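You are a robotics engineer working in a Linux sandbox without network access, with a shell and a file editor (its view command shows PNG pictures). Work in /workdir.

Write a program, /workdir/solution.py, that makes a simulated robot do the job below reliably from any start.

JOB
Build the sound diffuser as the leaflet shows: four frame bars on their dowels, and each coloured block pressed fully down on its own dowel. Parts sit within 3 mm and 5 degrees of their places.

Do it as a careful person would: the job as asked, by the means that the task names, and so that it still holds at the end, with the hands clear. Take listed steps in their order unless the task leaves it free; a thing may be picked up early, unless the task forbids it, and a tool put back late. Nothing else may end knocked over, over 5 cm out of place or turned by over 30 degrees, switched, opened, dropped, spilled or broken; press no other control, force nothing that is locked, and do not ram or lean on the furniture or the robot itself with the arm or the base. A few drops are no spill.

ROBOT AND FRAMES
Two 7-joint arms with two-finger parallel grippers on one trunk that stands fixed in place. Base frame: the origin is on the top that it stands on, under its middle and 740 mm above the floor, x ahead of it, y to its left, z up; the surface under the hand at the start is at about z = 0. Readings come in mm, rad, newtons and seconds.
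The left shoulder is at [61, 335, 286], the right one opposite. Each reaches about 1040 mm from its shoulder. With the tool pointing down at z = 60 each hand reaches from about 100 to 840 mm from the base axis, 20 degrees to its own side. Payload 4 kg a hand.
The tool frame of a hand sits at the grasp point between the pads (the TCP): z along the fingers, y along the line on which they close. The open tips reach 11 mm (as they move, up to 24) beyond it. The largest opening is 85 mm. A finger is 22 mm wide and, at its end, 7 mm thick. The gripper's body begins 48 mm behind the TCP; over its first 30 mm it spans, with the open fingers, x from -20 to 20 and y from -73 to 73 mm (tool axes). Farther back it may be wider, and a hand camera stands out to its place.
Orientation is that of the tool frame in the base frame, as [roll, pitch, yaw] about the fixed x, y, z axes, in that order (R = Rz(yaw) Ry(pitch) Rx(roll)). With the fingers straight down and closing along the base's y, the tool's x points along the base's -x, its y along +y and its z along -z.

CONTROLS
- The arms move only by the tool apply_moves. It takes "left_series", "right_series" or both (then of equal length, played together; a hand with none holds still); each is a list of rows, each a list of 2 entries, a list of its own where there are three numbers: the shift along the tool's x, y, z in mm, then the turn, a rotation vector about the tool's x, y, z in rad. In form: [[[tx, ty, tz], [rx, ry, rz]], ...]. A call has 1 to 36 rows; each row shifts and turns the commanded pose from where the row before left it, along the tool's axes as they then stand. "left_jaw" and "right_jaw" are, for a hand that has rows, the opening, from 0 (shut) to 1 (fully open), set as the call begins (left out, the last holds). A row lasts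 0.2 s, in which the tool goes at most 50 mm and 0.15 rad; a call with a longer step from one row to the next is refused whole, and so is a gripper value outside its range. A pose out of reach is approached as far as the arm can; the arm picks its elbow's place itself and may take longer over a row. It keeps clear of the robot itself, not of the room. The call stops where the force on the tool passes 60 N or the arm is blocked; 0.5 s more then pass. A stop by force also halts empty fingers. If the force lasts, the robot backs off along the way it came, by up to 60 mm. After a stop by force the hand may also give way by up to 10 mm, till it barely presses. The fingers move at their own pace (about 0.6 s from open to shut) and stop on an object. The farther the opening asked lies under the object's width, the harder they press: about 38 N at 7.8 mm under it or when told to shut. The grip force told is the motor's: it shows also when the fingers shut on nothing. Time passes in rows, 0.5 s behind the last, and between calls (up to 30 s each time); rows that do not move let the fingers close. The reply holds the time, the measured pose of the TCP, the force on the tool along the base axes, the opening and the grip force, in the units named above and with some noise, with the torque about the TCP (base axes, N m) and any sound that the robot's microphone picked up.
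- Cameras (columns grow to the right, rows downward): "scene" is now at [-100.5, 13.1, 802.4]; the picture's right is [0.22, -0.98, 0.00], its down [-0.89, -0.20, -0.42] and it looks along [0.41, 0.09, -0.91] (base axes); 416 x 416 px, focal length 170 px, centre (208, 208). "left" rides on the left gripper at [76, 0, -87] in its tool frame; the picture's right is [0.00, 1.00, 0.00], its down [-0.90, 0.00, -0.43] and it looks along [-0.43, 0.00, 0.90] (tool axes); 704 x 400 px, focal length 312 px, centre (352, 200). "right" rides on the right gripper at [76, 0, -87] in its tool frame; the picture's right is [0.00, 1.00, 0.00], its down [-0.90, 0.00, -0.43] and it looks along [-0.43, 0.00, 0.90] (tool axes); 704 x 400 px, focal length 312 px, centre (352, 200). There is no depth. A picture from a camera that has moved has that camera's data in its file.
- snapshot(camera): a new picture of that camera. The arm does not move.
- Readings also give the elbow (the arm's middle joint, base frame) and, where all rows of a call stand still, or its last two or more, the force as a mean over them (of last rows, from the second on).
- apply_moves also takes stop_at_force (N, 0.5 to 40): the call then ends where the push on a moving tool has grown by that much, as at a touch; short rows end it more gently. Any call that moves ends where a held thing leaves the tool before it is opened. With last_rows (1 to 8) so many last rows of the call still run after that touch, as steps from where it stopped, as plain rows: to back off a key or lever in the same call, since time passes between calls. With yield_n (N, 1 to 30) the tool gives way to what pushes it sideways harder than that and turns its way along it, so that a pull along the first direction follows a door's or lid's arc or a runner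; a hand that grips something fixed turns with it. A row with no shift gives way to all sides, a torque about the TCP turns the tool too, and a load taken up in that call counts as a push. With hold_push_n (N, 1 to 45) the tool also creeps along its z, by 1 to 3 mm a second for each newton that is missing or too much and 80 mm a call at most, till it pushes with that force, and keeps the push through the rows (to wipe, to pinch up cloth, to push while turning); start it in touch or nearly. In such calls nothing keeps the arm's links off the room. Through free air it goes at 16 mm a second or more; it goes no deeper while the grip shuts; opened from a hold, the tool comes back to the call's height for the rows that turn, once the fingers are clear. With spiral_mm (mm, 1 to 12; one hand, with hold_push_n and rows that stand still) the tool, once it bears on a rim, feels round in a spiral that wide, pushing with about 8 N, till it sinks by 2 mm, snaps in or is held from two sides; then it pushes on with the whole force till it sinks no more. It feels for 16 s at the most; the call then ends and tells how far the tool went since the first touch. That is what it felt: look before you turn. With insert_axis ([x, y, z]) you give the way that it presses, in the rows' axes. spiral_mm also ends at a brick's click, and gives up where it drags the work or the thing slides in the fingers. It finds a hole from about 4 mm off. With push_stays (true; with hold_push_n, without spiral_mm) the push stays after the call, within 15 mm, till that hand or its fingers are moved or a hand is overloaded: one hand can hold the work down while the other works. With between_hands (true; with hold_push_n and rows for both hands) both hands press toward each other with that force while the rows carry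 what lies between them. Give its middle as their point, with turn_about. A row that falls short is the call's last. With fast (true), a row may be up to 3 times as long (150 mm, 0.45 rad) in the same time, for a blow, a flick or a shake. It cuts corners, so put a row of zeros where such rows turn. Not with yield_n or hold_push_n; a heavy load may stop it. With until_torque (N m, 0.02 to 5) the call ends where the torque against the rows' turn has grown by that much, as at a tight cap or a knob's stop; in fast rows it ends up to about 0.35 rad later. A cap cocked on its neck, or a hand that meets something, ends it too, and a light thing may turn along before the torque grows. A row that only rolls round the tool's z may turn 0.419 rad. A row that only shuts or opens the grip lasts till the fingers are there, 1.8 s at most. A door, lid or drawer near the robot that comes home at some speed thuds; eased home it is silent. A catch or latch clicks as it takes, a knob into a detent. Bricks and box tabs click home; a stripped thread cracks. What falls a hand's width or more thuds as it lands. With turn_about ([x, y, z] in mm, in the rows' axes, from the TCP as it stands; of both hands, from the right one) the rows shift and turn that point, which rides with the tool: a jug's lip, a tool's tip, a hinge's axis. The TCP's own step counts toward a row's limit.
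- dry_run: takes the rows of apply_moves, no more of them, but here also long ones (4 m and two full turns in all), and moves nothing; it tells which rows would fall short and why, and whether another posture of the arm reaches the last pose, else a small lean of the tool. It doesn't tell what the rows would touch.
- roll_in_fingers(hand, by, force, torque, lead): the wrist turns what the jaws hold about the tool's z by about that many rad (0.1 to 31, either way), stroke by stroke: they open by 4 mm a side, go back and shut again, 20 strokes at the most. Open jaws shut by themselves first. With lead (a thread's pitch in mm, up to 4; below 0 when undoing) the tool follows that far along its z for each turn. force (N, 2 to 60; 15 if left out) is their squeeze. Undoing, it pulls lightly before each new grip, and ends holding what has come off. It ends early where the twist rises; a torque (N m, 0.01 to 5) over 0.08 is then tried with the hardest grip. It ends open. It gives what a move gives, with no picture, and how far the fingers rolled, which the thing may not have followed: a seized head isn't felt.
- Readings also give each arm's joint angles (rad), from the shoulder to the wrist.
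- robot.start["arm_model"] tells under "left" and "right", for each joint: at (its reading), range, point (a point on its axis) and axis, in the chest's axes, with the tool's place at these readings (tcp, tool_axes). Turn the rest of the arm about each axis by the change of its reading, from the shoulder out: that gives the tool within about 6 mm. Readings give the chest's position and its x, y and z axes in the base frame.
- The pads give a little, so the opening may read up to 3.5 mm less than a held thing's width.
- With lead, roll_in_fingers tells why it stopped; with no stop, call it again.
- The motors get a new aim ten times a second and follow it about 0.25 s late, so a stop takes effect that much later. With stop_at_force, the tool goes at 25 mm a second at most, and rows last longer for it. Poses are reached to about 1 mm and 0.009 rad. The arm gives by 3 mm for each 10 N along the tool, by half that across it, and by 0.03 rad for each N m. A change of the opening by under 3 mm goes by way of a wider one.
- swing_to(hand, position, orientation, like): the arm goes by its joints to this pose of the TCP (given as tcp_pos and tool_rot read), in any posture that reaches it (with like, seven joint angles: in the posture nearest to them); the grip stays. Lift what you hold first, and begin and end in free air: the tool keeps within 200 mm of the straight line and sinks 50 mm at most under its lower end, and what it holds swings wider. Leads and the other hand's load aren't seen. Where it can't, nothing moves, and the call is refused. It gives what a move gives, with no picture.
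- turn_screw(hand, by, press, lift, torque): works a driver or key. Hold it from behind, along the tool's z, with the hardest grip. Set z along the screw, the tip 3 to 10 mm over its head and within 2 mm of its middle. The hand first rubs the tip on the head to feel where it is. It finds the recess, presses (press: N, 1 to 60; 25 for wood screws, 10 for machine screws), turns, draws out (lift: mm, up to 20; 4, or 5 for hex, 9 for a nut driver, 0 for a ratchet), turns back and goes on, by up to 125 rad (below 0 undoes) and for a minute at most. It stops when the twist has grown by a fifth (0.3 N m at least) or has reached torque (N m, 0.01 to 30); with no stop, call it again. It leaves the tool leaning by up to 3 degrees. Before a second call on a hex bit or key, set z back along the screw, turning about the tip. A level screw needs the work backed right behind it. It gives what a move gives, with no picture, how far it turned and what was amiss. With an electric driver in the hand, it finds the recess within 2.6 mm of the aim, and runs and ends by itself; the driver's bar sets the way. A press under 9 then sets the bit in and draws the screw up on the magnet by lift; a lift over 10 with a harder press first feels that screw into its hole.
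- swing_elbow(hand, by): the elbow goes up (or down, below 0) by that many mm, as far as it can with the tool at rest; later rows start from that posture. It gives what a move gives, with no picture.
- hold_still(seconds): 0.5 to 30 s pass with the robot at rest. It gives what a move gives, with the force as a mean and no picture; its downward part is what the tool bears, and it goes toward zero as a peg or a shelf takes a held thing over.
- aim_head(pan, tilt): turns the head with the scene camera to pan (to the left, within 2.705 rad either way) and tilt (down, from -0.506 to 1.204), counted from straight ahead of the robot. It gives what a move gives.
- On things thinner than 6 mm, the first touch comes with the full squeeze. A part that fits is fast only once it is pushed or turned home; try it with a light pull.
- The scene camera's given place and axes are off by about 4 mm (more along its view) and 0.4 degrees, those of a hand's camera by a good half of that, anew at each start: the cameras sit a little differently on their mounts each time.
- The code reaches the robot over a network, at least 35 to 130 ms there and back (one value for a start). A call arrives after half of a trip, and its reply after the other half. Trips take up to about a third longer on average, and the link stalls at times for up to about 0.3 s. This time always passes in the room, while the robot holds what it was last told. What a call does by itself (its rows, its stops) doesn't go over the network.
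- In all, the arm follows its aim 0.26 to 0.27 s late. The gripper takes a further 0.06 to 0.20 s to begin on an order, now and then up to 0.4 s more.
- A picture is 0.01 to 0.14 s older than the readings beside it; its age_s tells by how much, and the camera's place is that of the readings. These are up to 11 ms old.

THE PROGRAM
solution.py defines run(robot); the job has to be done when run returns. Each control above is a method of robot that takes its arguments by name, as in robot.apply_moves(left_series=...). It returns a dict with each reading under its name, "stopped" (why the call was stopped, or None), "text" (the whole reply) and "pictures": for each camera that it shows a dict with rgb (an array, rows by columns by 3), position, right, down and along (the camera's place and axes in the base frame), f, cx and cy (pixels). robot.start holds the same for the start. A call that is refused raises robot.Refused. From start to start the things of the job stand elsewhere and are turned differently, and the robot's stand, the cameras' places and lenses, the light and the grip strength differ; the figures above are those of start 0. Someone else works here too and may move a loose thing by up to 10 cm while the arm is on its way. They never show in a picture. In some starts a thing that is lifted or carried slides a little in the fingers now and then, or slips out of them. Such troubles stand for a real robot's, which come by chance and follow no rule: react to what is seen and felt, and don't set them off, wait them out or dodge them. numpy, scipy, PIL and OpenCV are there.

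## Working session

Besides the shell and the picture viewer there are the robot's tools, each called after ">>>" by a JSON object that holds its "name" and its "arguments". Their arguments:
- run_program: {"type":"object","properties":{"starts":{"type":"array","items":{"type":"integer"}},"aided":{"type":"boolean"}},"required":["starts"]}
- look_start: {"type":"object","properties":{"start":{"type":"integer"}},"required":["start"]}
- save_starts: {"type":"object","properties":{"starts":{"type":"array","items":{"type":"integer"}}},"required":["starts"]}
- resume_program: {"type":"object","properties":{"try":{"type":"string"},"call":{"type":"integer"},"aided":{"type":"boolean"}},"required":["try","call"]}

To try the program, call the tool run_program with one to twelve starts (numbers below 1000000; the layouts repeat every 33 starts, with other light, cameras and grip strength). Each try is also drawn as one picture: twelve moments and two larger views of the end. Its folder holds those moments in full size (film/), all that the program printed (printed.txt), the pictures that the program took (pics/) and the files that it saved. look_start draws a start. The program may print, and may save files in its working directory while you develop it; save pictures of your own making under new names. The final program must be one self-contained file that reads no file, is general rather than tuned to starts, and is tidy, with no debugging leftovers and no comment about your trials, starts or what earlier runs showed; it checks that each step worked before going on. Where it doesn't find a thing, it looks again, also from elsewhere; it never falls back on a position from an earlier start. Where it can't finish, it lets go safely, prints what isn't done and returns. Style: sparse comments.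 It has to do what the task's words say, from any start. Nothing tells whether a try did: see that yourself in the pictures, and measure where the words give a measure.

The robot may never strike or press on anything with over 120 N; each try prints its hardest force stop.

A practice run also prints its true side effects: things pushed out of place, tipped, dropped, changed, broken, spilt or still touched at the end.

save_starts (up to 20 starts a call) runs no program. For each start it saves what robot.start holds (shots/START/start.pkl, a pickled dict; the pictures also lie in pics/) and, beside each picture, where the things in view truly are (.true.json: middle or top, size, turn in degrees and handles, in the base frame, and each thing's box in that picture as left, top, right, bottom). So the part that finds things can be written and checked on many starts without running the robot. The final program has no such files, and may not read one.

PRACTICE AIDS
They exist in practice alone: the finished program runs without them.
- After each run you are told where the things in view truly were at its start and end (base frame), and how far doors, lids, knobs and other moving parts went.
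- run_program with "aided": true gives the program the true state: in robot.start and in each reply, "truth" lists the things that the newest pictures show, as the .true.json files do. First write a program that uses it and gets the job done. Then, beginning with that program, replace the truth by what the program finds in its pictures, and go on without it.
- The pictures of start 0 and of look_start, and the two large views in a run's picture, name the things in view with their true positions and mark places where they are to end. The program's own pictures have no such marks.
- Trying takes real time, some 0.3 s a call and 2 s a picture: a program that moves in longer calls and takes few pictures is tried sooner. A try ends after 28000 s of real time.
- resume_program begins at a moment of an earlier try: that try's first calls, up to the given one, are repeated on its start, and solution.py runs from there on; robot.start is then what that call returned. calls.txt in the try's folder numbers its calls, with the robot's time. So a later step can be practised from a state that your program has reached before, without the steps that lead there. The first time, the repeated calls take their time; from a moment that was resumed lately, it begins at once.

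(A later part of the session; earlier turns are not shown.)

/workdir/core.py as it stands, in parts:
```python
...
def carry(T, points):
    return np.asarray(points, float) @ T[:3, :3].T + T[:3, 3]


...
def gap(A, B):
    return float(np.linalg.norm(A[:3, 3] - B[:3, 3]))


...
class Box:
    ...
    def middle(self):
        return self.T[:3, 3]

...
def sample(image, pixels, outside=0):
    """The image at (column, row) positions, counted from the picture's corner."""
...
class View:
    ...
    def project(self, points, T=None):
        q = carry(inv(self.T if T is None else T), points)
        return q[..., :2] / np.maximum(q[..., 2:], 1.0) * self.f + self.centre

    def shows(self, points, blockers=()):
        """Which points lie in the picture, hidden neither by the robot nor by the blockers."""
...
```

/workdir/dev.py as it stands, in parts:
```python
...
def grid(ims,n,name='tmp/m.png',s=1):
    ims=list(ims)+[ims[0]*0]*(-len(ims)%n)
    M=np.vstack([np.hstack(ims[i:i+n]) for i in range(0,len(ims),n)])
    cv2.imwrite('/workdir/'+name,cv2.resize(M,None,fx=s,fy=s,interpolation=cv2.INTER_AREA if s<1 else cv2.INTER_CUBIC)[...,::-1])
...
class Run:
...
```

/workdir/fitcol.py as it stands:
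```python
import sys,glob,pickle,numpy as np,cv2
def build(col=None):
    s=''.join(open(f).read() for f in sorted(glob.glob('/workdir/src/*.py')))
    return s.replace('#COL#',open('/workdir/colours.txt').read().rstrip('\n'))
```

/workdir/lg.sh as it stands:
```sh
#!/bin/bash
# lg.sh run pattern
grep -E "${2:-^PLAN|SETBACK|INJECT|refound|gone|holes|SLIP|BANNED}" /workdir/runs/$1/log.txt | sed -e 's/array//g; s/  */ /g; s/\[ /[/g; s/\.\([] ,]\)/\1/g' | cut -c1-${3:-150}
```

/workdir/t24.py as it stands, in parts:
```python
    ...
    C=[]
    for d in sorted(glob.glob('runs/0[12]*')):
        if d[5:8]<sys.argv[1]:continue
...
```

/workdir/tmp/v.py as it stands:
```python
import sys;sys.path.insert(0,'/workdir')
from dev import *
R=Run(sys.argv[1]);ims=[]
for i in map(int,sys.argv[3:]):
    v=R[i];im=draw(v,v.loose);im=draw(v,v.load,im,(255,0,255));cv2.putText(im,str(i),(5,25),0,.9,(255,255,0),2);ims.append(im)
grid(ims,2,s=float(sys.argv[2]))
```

```bash
cd /workdir; seg(){ n=$(grep -n "$2" runs/$1/log.txt | head -1 | cut -d: -f1); head -$n runs/$1/log.txt | tac | sed '/^PLAN/q' | tac | grep -v "$3" | sed 's/  */ /g' | cut -c1-140; }; seg 021_start48 "met something" zzz; ./lg.sh 021_start48 'gone|refound'; seg 021_start50 "did not go" '^      mv' | head -24;  python - <<'E'
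from dev import *
ims=[]
for d in sorted(glob.glob('runs/0[12]*'))[-24:]:
    try:R=Run(d[5:])
    except Exception:continue
    k=R[14];L=min(k.leaflets,key=lambda l:l.middle[1])
    g=np.stack(np.meshgrid(np.linspace(-95,-215,120),np.linspace(-40,-160,120)),-1);P=carry(L.T,np.concatenate([np.full((120,120,1),-20),g],-1))
    v=max((R[i] for i in range(14)),key=lambda v:v.shows(P.reshape(-1,3)).mean()-gap(v.T,L.T)/5000)
    im=sample(v.rgb,v.project(P));cv2.putText(im,d[14:],(2,12),0,.4,(255,0,0));ims.append(im)
grid(ims,8,s=1.3)
E
```

```text
PLAN bar left [ 365. -248. 9.] 2 [389. 150. 29.] 2.5 (0.01, 0.0) (3.0, -0.0) [-13. 0. 19.49] 16.0 
 mv 99.6 l [ 351.7 -248.4 164.7] e [-2. -1.2 -0.1] [-4. 2. -1.] F [0.0, 0.6, 0.7] w 33.6 q3 -0.76 
 pic 14
 part [-0.13 0.25 0. ] 0.23 0.94
 mv 101.0 l [ 351.6 -248.2 73.5] e [-1.1 0.4 1.8] [-3. 2. -4.] F [-0.2, -0.1, 1.2] w 33.6 q3 -0.74 
 pic 15
 part [-2.05 -4.37 0. ] 0.49 0.72
 mv 102.1 l [ 349.5 -252.4 64.5] e [-1.2 0.6 2. ] [-4. 1. 4.] F [0.2, -0.9, -1.3] w 33.6 q3 -0.74 
 mv 104.3 l [ 352.1 -253.6 26.7] e [-0.8 -0.7 14.1] [-6. 1. 4.] F [0.4, -0.2, 1.0] w 33.6 q3 -0.72 stopped in row 1 (left hand): the force o
SETBACK the fingers met something on the way down
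gone bar [363.11 -254.72 9 ] 0.07
refound [('bar', ([294, -263, 9]), ([0, 0, 1]), np.float64(0.91))] {'bar': 1}
PLAN bar right [378. 391. 9.] 1 [295. 184. 29.] 4.9 (0.51, -0.45) (0.04, -0.45) [-10.73 -0. 28.52] 16.0 
 pic 36
 part [2.03 0.71 0. ] 0.14 0.85
 pic 37
 part [0.81 0.28 0. ] 0.33 0.92
 pic 38
 held [-0.59 0.2 0.71] [-0.13 -0. -0.3 ] 0.88 0.88 
 board [0.05 1.22 0.38] 0.28 0.89 313
 pic 39
 held [-0.07 -0.05 0.48] [-0.09 0.02 0.08] 0.89 0.89 
 board [ 0.86 1.04 -0.1 ] -0.22 0.87 338
 off [-0.19 -0.49 0.14]
 down 11.19 [-0.3, 0.2, 1.4]
 tap [0. 0. 0.] -0.21 [-1.1, -1.2, 7.2]
 tap [2. 0. 0.] -0.21 [-1.4, -0.6, 7.1]
 tap [-1. 1.73 0. ] -0.01 [-0.1, -1.8, 8.4]
 tap [-1. -1.73 0. ] -0.26 [-0.1, -0.2, 8.4]
 tap [1. 1.73 0. ] -0.26 [-1.3, -2.0, 7.7]
 tap [-2. 0. 0.] -0.2 [-1.1, -3.2, 9.6]
 tap [ 1. -1.73 0. ] -0.1 [-0.8, -2.3, 7.3]
 tap [2.94 1.7 0. ] -0.34 [-3.7, -2.2, 8.9]
 tap [0. 3.4 0. ] -0.24 [-1.7, -3.0, 8.4]
 tap [-2.94 1.7 0. ] -0.22 [1.5, 0.2, 7.9]
 tap [-2.94 -1.7 0. ] -0.12 [-1.6, -1.4, 6.6]
```

View /workdir/tmp/m.png

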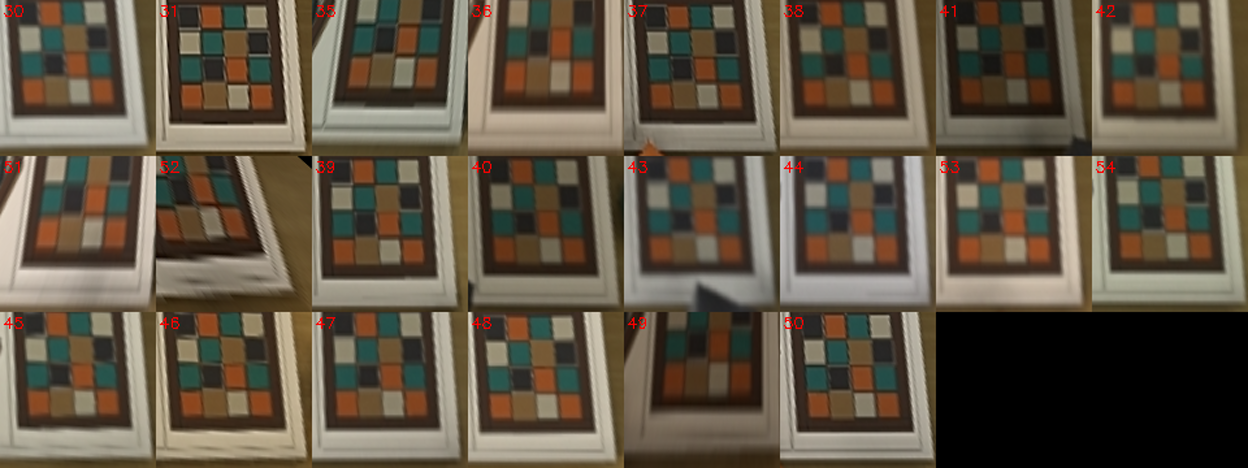

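```bash
cd /workdir && ./lg.sh 021_start50 '^PLAN bar|SETB|refound|holes|held|RESID.*bar|pic (3[6-9]|4|5[0-9])' 135 | sed -n 1,70p | grep -v "^ pic" | head -40; python tmp/v.py 021_start50 0.9 39 40
```

```text
PLAN bar right [227 -206 9] 0 [392 111 29] 2.8 (3.13, -0.3) (1.61, -0.3) [0.66 0 21.79] 16.0 
 held [-0.09 -0.12 -0.26] [0.03 0.01 0.03] 0.97 0.97 
 held [0.05 0.07 -0.08] [-0.09 -0.02 -0.04] 0.95 0.95 
 RESID right bar [-0.36 -0.32 -0.49] 0 [0.9, 0.4, -1.4]
PLAN bar left [396 460 9] 2 [225 88 29] 3.1 (3.13, -0.15) (1.61, -0.15) [13.19 0 18.72] 16.0 
 held [-0.2 0.71 0 ] [0.03 -0.02 0.06] 1.0 1.0 
 held [-0.08 0.05 -0.02] [-0 -0.01 -0.06] 0.95 0.95 
 RESID left bar [0.15 0.18 -0.08] 0 [0.0, 0.9, 4.7]
PLAN bar left [328 374 9] 3 [319 15 29] 3.3 (-3.01, -0.15) (-3.11, -0.15) [-25.37 0 24.55] 16.0 
SETBACK the bar part slipped out
refound [('bar', ([378, 391, 9]), ([0, 1, 0]), np.float64(0.93))] {'bar': 1}
 holes bar [0 -1 1 -0] [0.04 0 0.04 0.04] [0 3.75 0 0 ]
 holes bar [0 -1 1 -0] [0.03 0 0.04 0.04] [1.1 5.28 0 0 ]
 holes bar [0 -1 1 -0] [0.03 0 0.04 0.01] [1.1 7.78 0 0.82]
PLAN bar left [265 -146 9] 3 [318 16 29] 3.3 (3.13, -0.15) (-3.11, -0.15) [-25.37 0 24.55] 16.0 
 held [-0.23 0.57 0.22] [0.03 0 0.09] 0.97 0.97 
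 held [0 0.08 0.13] [-0.02 0.02 -0.04] 1.0 1.0 
 RESID left bar [0.7 0.66 0.42] 0 [-0.2, -1.1, 0.5]
PLAN bar right [378 391 9] 1 [295 184 29] 4.9 (0.51, -0.45) (0.04, -0.45) [-10.73 -0 28.52] 16.0 
 held [-0.59 0.2 0.71] [-0.13 -0 -0.3 ] 0.88 0.88 
 held [-0.07 -0.05 0.48] [-0.09 0.02 0.08] 0.89 0.89 
 held [0.41 -0.18 0.52] [0.08 0.01 0.12] 0.99 0.99 
SETBACK the bar part did not go onto its dowel
refound [] {}
PLAN bar right [271 185 260] None [337 -193 9] 3.7 (2.61, -0.0) (3.14, -0.45) [-9.57 -0.04 29.75] 0 
 held [0.23 -0.24 -0.33] [0.17 2.43 0.11] 0.78 0.96 SLIP
 holes bar [1 0 0 -1] [0.04 0.04 0.04 0.01] [0 0 0 0.91]
 holes bar [1 0 0 -1] [0.04 0.04 0.01 0 ] [0 0 0.87 2.46]
 holes bar [1 0 0 -1] [0.04 0.54 0.01 0 ] [0 0.85 0.87 4.87]
PLAN bar left [339 -193 9] None [337 -193 84] 4.9 (3.14, 0.45) (-0.0, -1.12) [-0.98 0 22.87] 16.0 
 held [-0.25 0.76 0.27] [0.05 -0.01 -0.04] 1.0 1.0 
PLAN bar right [337 -193 84] None [436 -193 9] 11.7 (1.57, -1.15) (-1.57, 0.42) [67.09 0 52.72] 16.0 
 held [-0.9 -0.42 0.11] [0.07 0 -0.21] 0.95 0.95 
PLAN bar right [438 -192 9] 1 [298 182 29] 3.3 (-1.58, -0.15) (0.04, -0.15) [-25.37 0 24.55] 16.0 
 held [-0.16 0.04 0.23] [-0.03 0 -0.3 ] 1.0 1.0 
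 held [0.02 -0.03 0.06] [0.07 -0 -0.05] 0.98 0.98 
 RESID right bar [-0.06 0.5 -1.27] 0 [0.1, 2.2, -0.8]
 held [0.04 -0.07 -0.49] [0.03 -0.01 -0.04] 0.95 0.95 
 held [0.14 0.03 0.53] [0.02 -0.01 0.04] 0.98 0.98 
 held [-0.68 0.8 -0.56] [-0.05 -0 0.08] 0.94 0.94 
```

View /workdir/tmp/m.png

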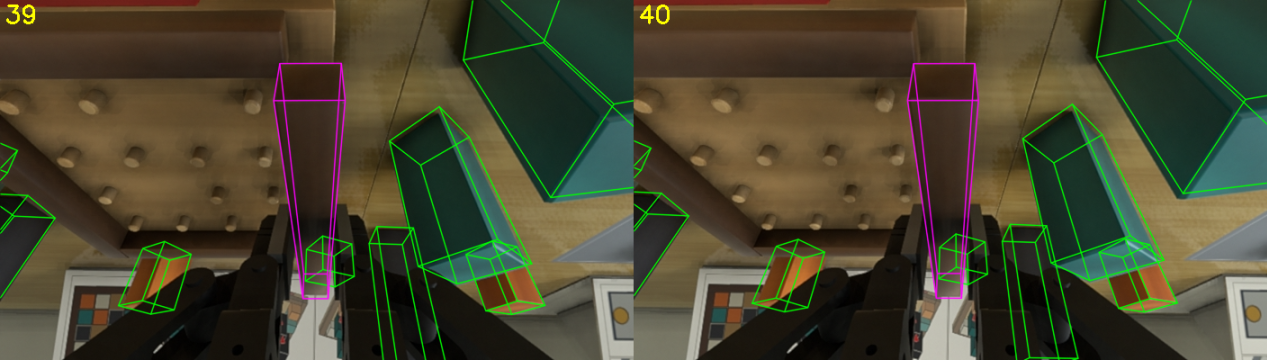

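```bash
cd /workdir && wc -l src/*.py && cat mk.py && cat ed.py && cat dbg.txt && ls
```

```text
  217 src/a_geom.py
  125 src/b_view.py
  169 src/c_find.py
  237 src/d_scene.py
  280 src/e_plan.py
  165 src/f_rig.py
  604 src/g_job.py
 1797 total
import sys,re
from fitcol import build
s=build();a=[x for x in sys.argv[1:] if x!='final']+['0','0','0']
if 'final' in sys.argv: s=''.join(l for l in s.splitlines(True) if not l.rstrip().endswith('#D'))
else: s+=open('/workdir/dbg.txt').read().replace('DROP_RATE',a[0]).replace('DROP_MAX',a[1]).replace('DROP_SEED',a[2])
open('/workdir/solution.py','w').write(s)
compile(s,'solution.py','exec');print(len(s.splitlines()),'lines')
def sub(f,a,b):
    f='/workdir/src/'+f
    s=open(f).read();assert s.count(a)==1,(f,a,s.count(a));open(f,'w').write(s.replace(a,b))
def between(f,a,b,new):
    f='/workdir/src/'+f
    s=open(f).read();assert s.count(a)==1,(f,a,s.count(a));i=s.index(a);j=s.index(b,i+1) if b else len(s);open(f,'w').write(s[:i]+new+s[j:])
def add(f,t): open('/workdir/src/'+f,'a').write(t)


import pickle
LOG = None
KEPT = []
np.set_printoptions(precision=2, suppress=True, linewidth=200)


def note(*a):
    global LOG
    LOG = LOG or open("log.txt", "w")
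    f = lambda x: round(float(x), 2) if isinstance(x, (float, np.floating)) else tuple(f(y) for y in x) if isinstance(x, tuple) else x
    print(*[f(x) for x in a], file=LOG, flush=True)


def trace(rig, options):
    r = rig.reading
    ex = {k: v for k, v in r.items() if k not in rig.robot.start and "joints allow" not in k and "mean force" not in k and k not in ("truth", "stops so far")}
    goal = rig.aim
    T = rig.measured()
    note("      mv", r["time"], rig.hand[0], goal[:3, 3].round(1), "e", (T[:3, 3] - goal[:3, 3]).round(1), (1000 * Rotation.from_matrix(T[:3, :3] @ goal[:3, :3].T).as_rotvec()).round(),
         "F", rig.read("wrist_force"), "w", rig.read("width"), "q3", rig.read("joint angles")[2], (r["stopped"] or "")[:75], {k: str(v)[:60] for k, v in ex.items() if "stopped" not in k} or "")


def keep(rig, view):
    import sys
    fr = sys._getframe()
    while fr and not isinstance(fr.f_locals.get("self"), (Job, Bench)):
        fr = fr.f_back
    j = fr.f_locals["self"] if fr else None
    j = getattr(j, "bench", j)
    bx = lambda p: p and (p.T.copy(), p.size, p.kind)
    st = j and dict(board=j.board, filled=list(j.filled), loose=[bx(p) for p in j.loose], held=bx(rig.held), leaflets=[bx(p) for p in j.leaflets])
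    KEPT.append(dict(jpg=cv2.imencode(".png", view.rgb)[1], given=view.given, f=view.f, hand=rig.hand, state=st,
                     reading={k: v for k, v in rig.reading.items() if k not in ("pictures", "truth")}))
    note("    pic", len(KEPT) - 1)


def dump(job):
    pickle.dump(dict(views=KEPT, model=job.rig.robot.start["arm_model"], cams={h: (c.error, c.table) for h, c in job.rig.cameras.items()}), open("views.pkl", "wb"))


DROP = DROP_RATE


def inject(job):
    import atexit
    atexit.register(lambda: dump(job))
    rig, rng = job.rig, np.random.default_rng(int(job.rig.robot.start["left_tcp_pos"][0] * 10) + DROP_SEED)
    travel, count = rig.travel, {}

    def dropping(goal, **options):
        if rig.held and rng.random() < DROP and count.get(len(job.bench.filled), 0) < 1 and sum(count.values()) < DROP_MAX:
            count[len(job.bench.filled)] = 1
            poses = steps_along(rig.aim, route(rig.hand, rig.aim, goal, rig.held, rig.safe_height), 40)
            k = int(rng.integers(1, len(poses)))
            if rng.random() < 0.3:
                k = len(poses) - 1
            note("INJECT", k, len(poses), poses[k][:3, 3])
            print("DROP", rig.held.kind, end=" ")
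            if k > 1:
                rig.move(*poses[1:k])
            rig.move(*poses[k:k + 4], opening=grip_width(rig.held) + 12, rest=3)
            rig.check_hold()
        travel(goal, **options)
    rig.travel = dropping
ba0.py
col0.py
colours.txt
core.py
data
dbg.txt
dev.py
ed.py
fitcol.py
lg.sh
lib0.py
lib1.py
mk.py
mont.py
pics
runs
shots
solution.py
src
start0
t1.py
t10.py
t11.py
t12.py
t13.py
t14.py
t15.py
t16.py
t17.py
t18.py
t19.py
t2.py
t20.py
t21.py
t22.py
t23.py
t24.py
t25.py
t26.py
t27.py
t3.py
t4.py
t5.py
t6.py
t7.py
t8.py
t9.py
tmp
truth0.py
vis0.py
```

```bash
cd /workdir && cat src/a_geom.py src/b_view.py
```

```text
"""Builds the sound diffuser tile: frame bars first, then the blocks from the shortest to the tallest."""
import copy
import functools
import itertools
import math

import cv2
import numpy as np
from scipy import ndimage
from scipy.spatial.transform import Rotation

PI = math.pi
HANDS = ("left", "right")

# The kit, in mm. PATTERN is the leaflet's view from above, with the board's label at the bottom.
PATTERN = (("black", "orange", "teal", "white"),
           ("white", "teal", None, "black"),
           ("teal", "black", "orange", "teal"),
           ("orange", None, "white", "orange"))
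SIZE = {"bar": (168, 18, 18), "white": (36, 36, 35), "orange": (36, 36, 60), "teal": (36, 36, 85),
        "black": (36, 36, 110), "board": (187, 187, 20)}
STEPS = ("bar", "white", "orange", "teal", "black")
PITCH = 37.4
BAR_PLACE = (-9.1, 84.3)
BAR_HOLES = (-54.7, 54.7)
BOARD_TOP, DOWEL_TOP, DOWEL_RADIUS = 20.0, 30.0, 3.4
BLOCK_CHAMFER, BEVEL = 1.5, 0.5

# The robot, in mm.
SHOULDER = {"left": np.array([60.0, 330.0, 286.0]), "right": np.array([60.0, -330.0, 286.0])}
UPPER_ARM, FOREARM, WRIST = 420.8, 314.4, 309.5
CAMERA_PLACE = {"left": (75.8, 0.0, -86.6), "right": (75.7, 0.0, -88.4)}
CAMERA_TILT = 0.4449


def pose(at=(0, 0, 0), turn=(0, 0, 0)):
    T = np.eye(4)
    T[:3, :3] = Rotation.from_rotvec(turn).as_matrix()
    T[:3, 3] = at
    return T


def flat(x, y, z, yaw):
    return pose((x, y, z), (0, 0, yaw))


def raised(T, by):
    return pose((0, 0, by)) @ T


def inv(T):
    out = np.eye(4)
    out[:3, :3] = T[:3, :3].T
    out[:3, 3] = -T[:3, :3].T @ T[:3, 3]
    return out


def carry(T, points):
    return np.asarray(points, float) @ T[:3, :3].T + T[:3, 3]


def yaw_of(T):
    return math.atan2(T[1, 0], T[0, 0])


def wrap(angle, period=2 * PI):
    return (angle + period / 2) % period - period / 2


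def gap(A, B):
    return float(np.linalg.norm(A[:3, 3] - B[:3, 3]))


def angle(A, B):
    return float(Rotation.from_matrix(A[:3, :3].T @ B[:3, :3]).magnitude())


CORNERS = np.array(list(itertools.product((-1.0, 1.0), repeat=3)))


class Box:
    """A box with its middle and axes at T. A part's holes open toward its -z."""

    def __init__(self, T, size, kind=None):
        self.T, self.size, self.kind = T, np.array(size, float), kind

    def at(self, T):
        return Box(T, self.size, self.kind)

    @property
    def middle(self):
        return self.T[:3, 3]

    @property
    def top(self):
        return float(self.corners()[:, 2].max())

    @property
    def bottom(self):
        return float(self.corners()[:, 2].min())

    def corners(self, grow=0.0):
        return carry(self.T, CORNERS * (self.size / 2 + grow))

    def distance(self, points):
        q = np.abs(carry(inv(self.T), points)) - self.size / 2
        return np.linalg.norm(np.maximum(q, 0), axis=-1) + np.minimum(q.max(-1), 0)

    def hides(self, eye, points, grow=0.0):
        back = inv(self.T)
        origin = carry(back, eye)
        ray = carry(back, points) - origin + 1e-9
        a, b = (-self.size / 2 - grow - origin) / ray, (self.size / 2 + grow - origin) / ray
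        enter, leave = np.minimum(a, b).max(-1), np.maximum(a, b).min(-1)
        return (enter < leave) & (enter < 1) & (leave > 0)

    def surface(self, step, centred=False):
        """The corners or the centres of a grid's cells on the faces, and normals as long as each point's area."""
        points, normals = [], []
        for axis, sign in itertools.product(range(3), (-1, 1)):
            lines = [np.linspace(-s / 2, s / 2, math.ceil(s / step) + 1) for s in self.size]
            lines = [(line[1:] + line[:-1]) / 2 if centred else line for line in lines]
            lines[axis] = [sign * self.size[axis] / 2]
            face = np.stack(np.meshgrid(*lines), -1).reshape(-1, 3)
            area = self.size.prod() / self.size[axis] / len(face)
            points.append(carry(self.T, face))
            normals.append(np.tile(sign * area * self.T[:3, axis], (len(face), 1)))
        return np.vstack(points), np.vstack(normals)

    def edges(self, eye, step):
        """Points on the edges that face the eye, their directions, and which lie on the outline."""
        half, local = self.size / 2, carry(inv(self.T), eye)
        near = np.linalg.norm(local) < 200
        points, tangents, outline = [], [], []
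        for (axis, i, j), si, sj in itertools.product(((0, 1, 2), (1, 0, 2), (2, 0, 1)), (-1, 1), (-1, 1)):
            faces = (si * local[i] > half[i], sj * local[j] > half[j])
            cut = BLOCK_CHAMFER * (j == 2 and sj > 0) if self.kind in STEPS[1:] else BEVEL
            slope = si * local[i] + sj * local[j] > half[i] + half[j] - cut
            if all(faces):
                insets = [(0, cut), (cut, 0)] if near and cut > 1 else [(cut / 2, cut / 2)]
            else:
                insets = [(0, cut) if faces[0] != slope else (cut, 0)] * any(faces)
            along = np.linspace(-half[axis] + 3, half[axis] - 3, max(3, round(self.size[axis] / step)))
            for di, dj in insets:
                line = np.zeros((len(along), 3))
                line[:, axis], line[:, i], line[:, j] = along, si * (half[i] - di), sj * (half[j] - dj)
                points.append(line)
                tangents.append(np.tile(self.T[:3, axis], (len(along), 1)))
                outline.append(np.full(len(along), not all(faces)))
        return carry(self.T, np.vstack(points)), np.vstack(tangents), np.concatenate(outline)


def span(x, y, z):
    return Box(pose([np.mean(r) for r in (x, y, z)]), [abs(r[1] - r[0]) for r in (x, y, z)])


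def strut(a, b, width, thickness):
    """A box from a to b whose width lies level or, for a strut in the plane x = 0, along x."""
    a, b = np.asarray(a, float), np.asarray(b, float)
    z = (b - a) / np.linalg.norm(b - a)
    x = np.array([1.0, 0, 0]) if abs(z[0]) < 1e-6 else np.array([-z[1], z[0], 0]) / math.hypot(z[0], z[1])
    T = pose((a + b) / 2)
    T[:3, :3] = np.column_stack([x, np.cross(z, x), z])
    return Box(T, (width, thickness, np.linalg.norm(b - a)))


def tip_reach(width):
    """How far the fingertips lie beyond the TCP at this opening."""
    return math.sqrt(57.0 ** 2 - (width / 2 - 5.5) ** 2) - 32.9


def fingers(width):
    """The fingers and their links, in the tool frame."""
    y, tip = width / 2, tip_reach(width)
    out = []
    for s in (-1, 1):
        out += [span((-11, 11), (s * y, s * (y + 7.5)), (tip - 38, tip)),
                span((-11, 11), (s * (y + 7), s * (y + 14)), (tip - 40, tip - 6)),
                strut((0, s * (y + 7), tip - 38), (0, s * 13, -88), 39, 13),
                strut((0, s * (y + 5), tip - 43), (0, s * (y + 30), tip - 50), 27, 11),
                strut((0, s * (y + 26), tip - 45), (0, s * (56 + 0.14 * width), tip - 102), 27, 13)]
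    return out


HAND_BODY = (span((-20, 20), (-40, 40), (-80, -48)), span((-38, 38), (-40, 40), (-330, -78)),
             span((-57, -35), (-20, 20), (-126, -79)), span((35, 96), (-23, 23), (-120, -76)))
HEAD_POLE = span((-75, 42), (-45, 45), (0, 190))
COLUMNS = [Box(flat(*SHOULDER[hand][:2], 170, turn), (62, 62, 340)) for hand in HANDS for turn in (0, PI / 4)]


def kit_places():
    """Each part's place on the board, in the order of the leaflet's steps."""
    places = [Box(flat(0, 0, 0, k * PI / 2) @ flat(*BAR_PLACE, BOARD_TOP + 9, 0), SIZE["bar"], "bar")
              for k in range(4)]
    for kind, (row, col) in itertools.product(STEPS, np.ndindex(4, 4)):
        if PATTERN[row][col] == kind:
            T = flat((col - 1.5) * PITCH, (1.5 - row) * PITCH, BOARD_TOP + SIZE[kind][2] / 2, 0)
            places.append(Box(T, SIZE[kind], kind))
    return places


def holes(part):
    offsets = BAR_HOLES if part.kind == "bar" else (0.0,)
    return carry(part.T, [(x, 0, -part.size[2] / 2) for x in offsets])


PLACES = kit_places()
PLATE = Box(flat(0, 0, BOARD_TOP / 2, 0), SIZE["board"], "board")

TABLE = span((-2000, 2000), (-2000, 2000), (-200, 0))
STANCES = [pose(turn=turn) for turn in ((0, 0, 0), (0, PI / 2, 0), (0, -PI / 2, 0), (PI / 2, 0, 0), (-PI / 2, 0, 0),
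                                        (PI, 0, 0))]


def standing(kind, stance, x, y, yaw):
    height = abs(stance[2, :3]) @ SIZE[kind]
    return Box(flat(x, y, height / 2, yaw) @ stance, SIZE[kind], kind)

# Colours as (log G, log G/B, log R/G) relative to the table's: mean, spreads, correlations (12, 13, 23).
COLOURS = {
#COL#
}
OTHER_COLOUR = 0.02


def log_colour(rgb):
    r, g, b = np.moveaxis(np.log(cv2.GaussianBlur(rgb, (0, 0), 0.7).astype(np.float32) + 4), -1, 0)
    return np.stack([g, g - b, r - g], -1)


def colour_odds(rgb, table):
    """For each colour class, how likely each pixel belongs to it."""
    colour, density = log_colour(rgb) - table, {}
    for name, (mean, spread, (ab, ac, bc)) in COLOURS.items():
        cov = np.outer(spread, spread) * np.array([[1, ab, ac], [ab, 1, bc], [ac, bc, 1]])
        off = cv2.transform(colour - np.float32(mean), np.linalg.inv(np.linalg.cholesky(cov)))
        off[..., 2] *= (rgb[..., 0] < 248) | (off[..., 2] > 0)
        d2 = cv2.transform(off * off, np.ones((1, 3)))
        density[name] = np.float32(0.07 / math.sqrt(np.linalg.det(cov))) * cv2.pow(1 + d2 / 7, -5)
    density["white"] += np.float32(20) * ((rgb[..., 1] > 240) & (rgb[..., 2] > 205))
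    total = sum(density.values()) + OTHER_COLOUR
    return {name: d / total for name, d in density.items()}


def sample(image, pixels, outside=0):
    """The image at (column, row) positions, counted from the picture's corner."""
    shape = pixels.shape[:-1]
    grid = (pixels.reshape(-1, 2) - 0.5).astype(np.float32)
    count = len(grid)
    grid = np.vstack([grid, np.zeros((512 - count % 512, 2), np.float32)]).reshape(-1, 512, 2)
    out = cv2.remap(image, grid, None, cv2.INTER_LINEAR, borderValue=outside)
    return out.reshape(-1, *image.shape[2:])[:count].reshape(shape + image.shape[2:])


class Camera:
    """What has been learnt about a hand camera: how it sits on its mount and how it renders the table."""

    def __init__(self, hand):
        self.error = np.eye(4)
        self.table = None
        self.mount = pose(CAMERA_PLACE[hand], (0, -CAMERA_TILT, 0)) @ pose(turn=(0, 0, PI / 2))


class View:
    """A hand camera's picture, with the robot's own parts masked out."""

    def __init__(self, picture, camera, width, links):
        self.camera = camera
        self.rgb = np.ascontiguousarray(picture["rgb"])
        self.image = self.rgb.astype(np.float32)
        self.f, self.centre = picture["f"], np.array([picture["cx"], picture["cy"]])
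        self.given = pose(picture["position"])
        self.given[:3, :3] = Rotation.from_matrix(
            np.column_stack([picture[k] for k in ("right", "down", "along")])).as_matrix()
        self.tool = self.given @ inv(camera.mount)
        grippers = [finger.at(self.tool @ finger.T) for finger in fingers(width)]
        self.clear = (1 - self.cover(links, 4)) * (1 - self.cover(grippers, 2.5))
        self._odds = None

    @property
    def T(self):
        return self.given @ self.camera.error

    @property
    def eye(self):
        return self.T[:3, 3]

    @property
    def odds(self):
        if self._odds is None:
            self._odds = colour_odds(self.rgb, self.camera.table)
        return self._odds

    def project(self, points, T=None):
        q = carry(inv(self.T if T is None else T), points)
        return q[..., :2] / np.maximum(q[..., 2:], 1.0) * self.f + self.centre

    def shows(self, points, blockers=()):
        """Which points lie in the picture, hidden neither by the robot nor by the blockers."""
        pixels = self.project(points)
        seen = (sample(self.clear, pixels) > 0.99) & (abs(pixels - self.centre) < self.centre - 4).all(-1)
        for box in blockers:
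            if seen.any():
                seen[seen] = ~box.hides(self.eye, points[seen], 1.5)
        return seen

    def cover(self, boxes, grow=0.0):
        mask = np.zeros(self.rgb.shape[:2], np.float32)
        for box in boxes:
            points = Box(box.T, box.size + 2 * grow).surface(60)[0]
            points = points[carry(inv(self.T), points)[:, 2] > 12]
            if len(points) > 2:
                hull = cv2.convexHull(np.round((self.project(points) - 0.5) * 4).astype(np.int32))
                cv2.fillConvexPoly(mask, hull, 1.0, cv2.LINE_8, 2)
        return mask


def table_colour(views):
    points = np.stack(np.meshgrid(np.arange(90, 480, 6.0), np.arange(-260, 460, 6.0), [0.0]), -1).reshape(-1, 3)
    colours = []
    for view in views:
        pixels = view.project(points)
        colours.append(sample(log_colour(view.rgb), pixels)[sample(view.clear, pixels) > 0.99])
    colours = np.vstack(colours)
    middle = np.median(colours, 0)
    return np.median(colours[np.abs(colours - middle) @ (0, 1, 3) < 0.3], 0).astype(np.float32)


def arm_links(model, reading):
    """Boxes round the links of both arms, from their joint readings."""
    links = [HEAD_POLE]
    for hand in HANDS:
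        arm, T, joints = model[hand], pose(reading["chest position"]), []
        for at, point, axis, q in zip(arm["at"], arm["point"], arm["axis"], reading[hand + "_joint angles"]):
            joints.append(carry(T, point))
            T = T @ pose(point) @ pose(turn=np.multiply(axis, q - at)) @ pose(np.negative(point))
        foot = joints[0] * (1, 1, 0)
        for turn in (0, PI / 4):
            links.append(Box(flat(*foot[:2], 170, turn), (78, 78, 340)))
        links.append(strut(joints[1], joints[3], 110, 100))
    return links
```

```bash
cd /workdir && cat src/c_find.py
```

```text
TABLE_AREA = ((-10.0, 650.0), (-540.0, 700.0))
CELL = 3.0
ON_TABLE = (20, 20, 0, 0, 0, 0.5)


def ground_grid(area):
    return np.stack(np.meshgrid(np.arange(*area[0], CELL), np.arange(*area[1], CELL), [0.0]), -1)[:, :, 0]


def around(point, radius):
    return [(max(c - radius, low), min(c + radius, high)) for c, (low, high) in zip(point, TABLE_AREA)]


def occupancy(views, kinds, heights, grid):
    """How well the pictures agree that these colours fill the column over each cell."""
    agree, doubt = 0, 0.4
    for view in views:
        own = sum(view.odds[k] for k in kinds)
        hiding = sum(view.odds[k] for k in STEPS if k not in kinds)
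        evidence = np.dstack([own, 1 - own - 0.85 * hiding]) * view.clear[..., None]
        column = np.array([sample(evidence, view.project(grid + (0, 0, z))) for z in heights])
        against = column[..., 1].max(0)
        agree, doubt = agree + column[..., 0].mean(0) * (1 - against), doubt + against
    return agree / (agree + doubt)


def footprints(filled, grid, length, width, least):
    """Places for a rectangle in an occupancy map that score at least so much, best first, as (x, y, yaw)."""
    radius = math.ceil((math.hypot(length, width) / 2 + 12) / CELL)
    y, x = np.mgrid[-radius:radius + 1, -radius:radius + 1] * CELL
    period = PI / 2 if length == width else PI
    yaws = np.linspace(0, period, math.ceil(period * length / 9), endpoint=False)
    scores = []
    for yaw in yaws:
        c, s = math.cos(yaw), math.sin(yaw)
        out = np.maximum(abs(c * x + s * y) - length / 2, abs(c * y - s * x) - width / 2)
        inside, ring = np.clip(-out / CELL, 0, 1), np.clip(np.minimum(out, 11 - out) / CELL, 0, 1)
        kernel = np.float32(inside / inside.sum() - ring / ring.sum())
        scores.append(cv2.filter2D(filled, -1, kernel))
    best, which = np.max(scores, 0), np.argmax(scores, 0)
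    while best.max() > least:
        cell = np.unravel_index(best.argmax(), best.shape)
        yaw = yaws[which[cell]]
        yield (*grid[cell][:2], yaw)
        best[Box(flat(*grid[cell], yaw), (1.5 * length, 1.5 * width, 1)).distance(grid) < 0] = 0


class Shape:
    """Rigidly joined boxes and bare dowels, in their own frame."""

    def __init__(self, boxes, dowels=()):
        self.boxes, self.dowels = boxes, np.reshape(dowels, (-1, 3))

    def edges(self, T, view, blockers):
        """Visible edge points and directions in the shape's frame, and which are on dowels."""
        eye = carry(inv(T), view.eye)
        step = max(4.0, np.linalg.norm(eye) / 60)
        lines = [box.edges(eye, step) + (np.array(i),) for i, box in enumerate(self.boxes)]
        turns = np.arange(10) * PI / 5
        spokes = np.column_stack([np.cos(turns), np.sin(turns), 0 * turns])
        for dowel in self.dowels:
            top = np.array([*dowel[:2], DOWEL_TOP])
            lines.append((top + DOWEL_RADIUS * spokes, np.cross((0, 0, 1), spokes), None, -1))
        points, tangents = (np.vstack([line[i] for line in lines]) for i in (0, 1))
        owner = np.concatenate([np.full(len(line[0]), line[3]) for line in lines])
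        keep = view.shows(carry(T, points), blockers)
        for i, box in enumerate(self.boxes):
            keep &= (owner == i) | ~box.hides(eye, points, 1.0 if i else -1.0)
        return points[keep], tangents[keep], owner[keep] < 0


def plain(part):
    return Shape([part.at(np.eye(4))])


def assembly(filled):
    dowels = [hole for i, place in enumerate(PLACES) if i not in filled for hole in holes(place)]
    return Shape([PLATE] + [PLACES[i] for i in filled], dowels)


def find_edges(view, points, tangents, dowel, reach):
    """For model edge points: the picture's normals, the offsets to the nearest edges (px), their strengths."""
    pixels = view.project(points)
    along = view.project(points + tangents) - pixels
    along /= np.linalg.norm(along, axis=1, keepdims=True) + 1e-9
    normal = np.column_stack([-along[:, 1], along[:, 0]])
    reach = np.maximum(1.2, reach * view.f / np.linalg.norm(points - view.eye, axis=1))[:, None]
    steps = np.arange(-math.ceil(reach.max() * 1.4) - 1, math.ceil(reach.max() * 1.4) + 1.1, 0.5)
    line = pixels[:, None] + steps[:, None] * normal[:, None]
    profile = sum(sample(view.image, line + side * along[:, None]) for side in (-0.8, 0, 0.8)) / 3
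    change = (profile[:, 2:] - profile[:, :-2]) / np.sqrt(profile.mean((1, 2), keepdims=True) + 20)
    slope = np.where(dowel[:, None], np.maximum(-change.sum(2), 0) / math.sqrt(3), np.linalg.norm(change, axis=2))
    middle, steps = slope[:, 1:-1], steps[2:-2]
    peaks = (middle >= slope[:, :-2]) & (middle > slope[:, 2:])
    score = peaks * np.sqrt(middle) * np.exp(-(steps / reach) ** 2)
    rows, best = np.arange(len(points)), score.argmax(1)
    before, peak, after = (slope[rows, best + i] for i in range(3))
    offset = steps[best] + 0.25 * np.clip((after - before) / np.maximum(2 * peak - before - after, 1e-6), -1, 1)
    return normal, offset, np.clip(peak * (score.max(1) > 0) - 0.15, 0, 1), reach[:, 0]


def refine(T, shape, views, blockers=(), freedom=ON_TABLE, reaches=(6, 4, 2.5, 1.5, 1), camera=None):
    """Moves the shape till its edges meet those in the pictures. Gives the pose and the share of edges met.

    freedom holds the expected errors along and about the shape's axes; with camera, its mount is fitted too.
    """
    scale = np.array([*freedom, *((2.5,) * 3 + (0.005,) * 3 if camera else (0,) * 6)], float)
    moved, support, count = np.zeros(12), 0.0, 0
    visible = []
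    for i, reach in enumerate(reaches):
        if i in (0, 2):
            visible = [(view, *shape.edges(T, view, blockers)) for view in views]
        rows = []
        for view, points, tangents, dowel in (v for v in visible if len(v[1])):
            world = carry(T, points)
            normal, offset, strength, width = find_edges(view, world, tangents @ T[:3, :3].T, dowel, reach)
            q = carry(inv(view.T), world)
            pull = np.column_stack([normal, -(normal * q[:, :2]).sum(1) / q[:, 2]]) * view.f / q[:, 2:]
            own = pull @ view.T[:3, :3].T @ T[:3, :3]
            rows.append(np.column_stack([own, np.cross(points, own), -pull, -np.cross(q, pull), offset,
                                         strength * np.where(dowel, reach < 3, 1), width]))
        if not rows:
            return T, 0.0, 0
        rows = np.vstack(rows)
        slopes, (offset, strength, width) = rows[:, :12] * scale, rows[:, 12:].T
        step = np.zeros(12)
        for narrowing in (0.8, 0.5, 0.4):
            weight = strength / (1 + ((offset - slopes @ step) / (narrowing * width)) ** 2)
            step = np.linalg.solve((slopes.T * weight) @ slopes + np.eye(12), (slopes.T * weight) @ offset - moved)
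        moved += step
        support = float(np.mean((abs(offset - slopes @ step) < 0.8 * width) * np.minimum(1, 3 * strength)))
        step, count = step * scale, len(rows)
        T = T @ pose(step[:3], step[3:6])
        if camera:
            camera.error = camera.error @ pose(step[6:9], step[9:])
    return T, support, count


def colour_match(part, views, blockers=()):
    """How much of the part's visible surface has its colour, and how much of the rim just outside it."""
    inner = Box(part.T, part.size - 5).surface(7)
    inside, outside = [], []
    for view in views:
        points = inner[0][((view.eye - inner[0]) * inner[1]).sum(1) > 0]
        rim, _, outline = Box(part.T, part.size + 9).edges(view.eye, 7)
        for twin in (box for box in blockers if box.kind == part.kind):
            outline &= ~twin.hides(view.eye, 2 * rim - view.eye, 1.5)
        for found, spots in ((inside, points), (outside, rim[outline])):
            found.extend(sample(view.odds[part.kind], view.project(spots))[view.shows(spots, blockers)])
    return (float(np.mean(inside)), float(np.mean(outside))) if len(inside) > 12 and outside else (0.0, 0.0)


def unexplained(view, kind, known):
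    """Above 0 where the picture has this colour and no known thing accounts for it, below 0 where it lacks it."""
    odds = view.odds[kind] - 0.5
    hidden = view.cover([box for box in known if box.kind in STEPS]) * (odds < 0)
    return odds * view.clear * (1 - 0.6 * hidden) * (1 - view.cover([box for box in known if box.kind == kind], 2))


def coverage(part, poses, view, image, step):
    """For each pose, the sum of the image over the part's silhouette."""
    points, normals = part.at(np.eye(4)).surface(step, centred=True)
    local = inv(view.T) @ np.asarray(poses)
    turn = local[:, :3, :3].transpose(0, 2, 1)
    q = points @ turn + local[:, None, :3, 3]
    area = np.maximum(-(q * (normals @ turn)).sum(-1), 0) / np.maximum(q[..., 2], 20) ** 3
    return (area * sample(image, view.project(q, np.eye(4)))).sum(1)
```

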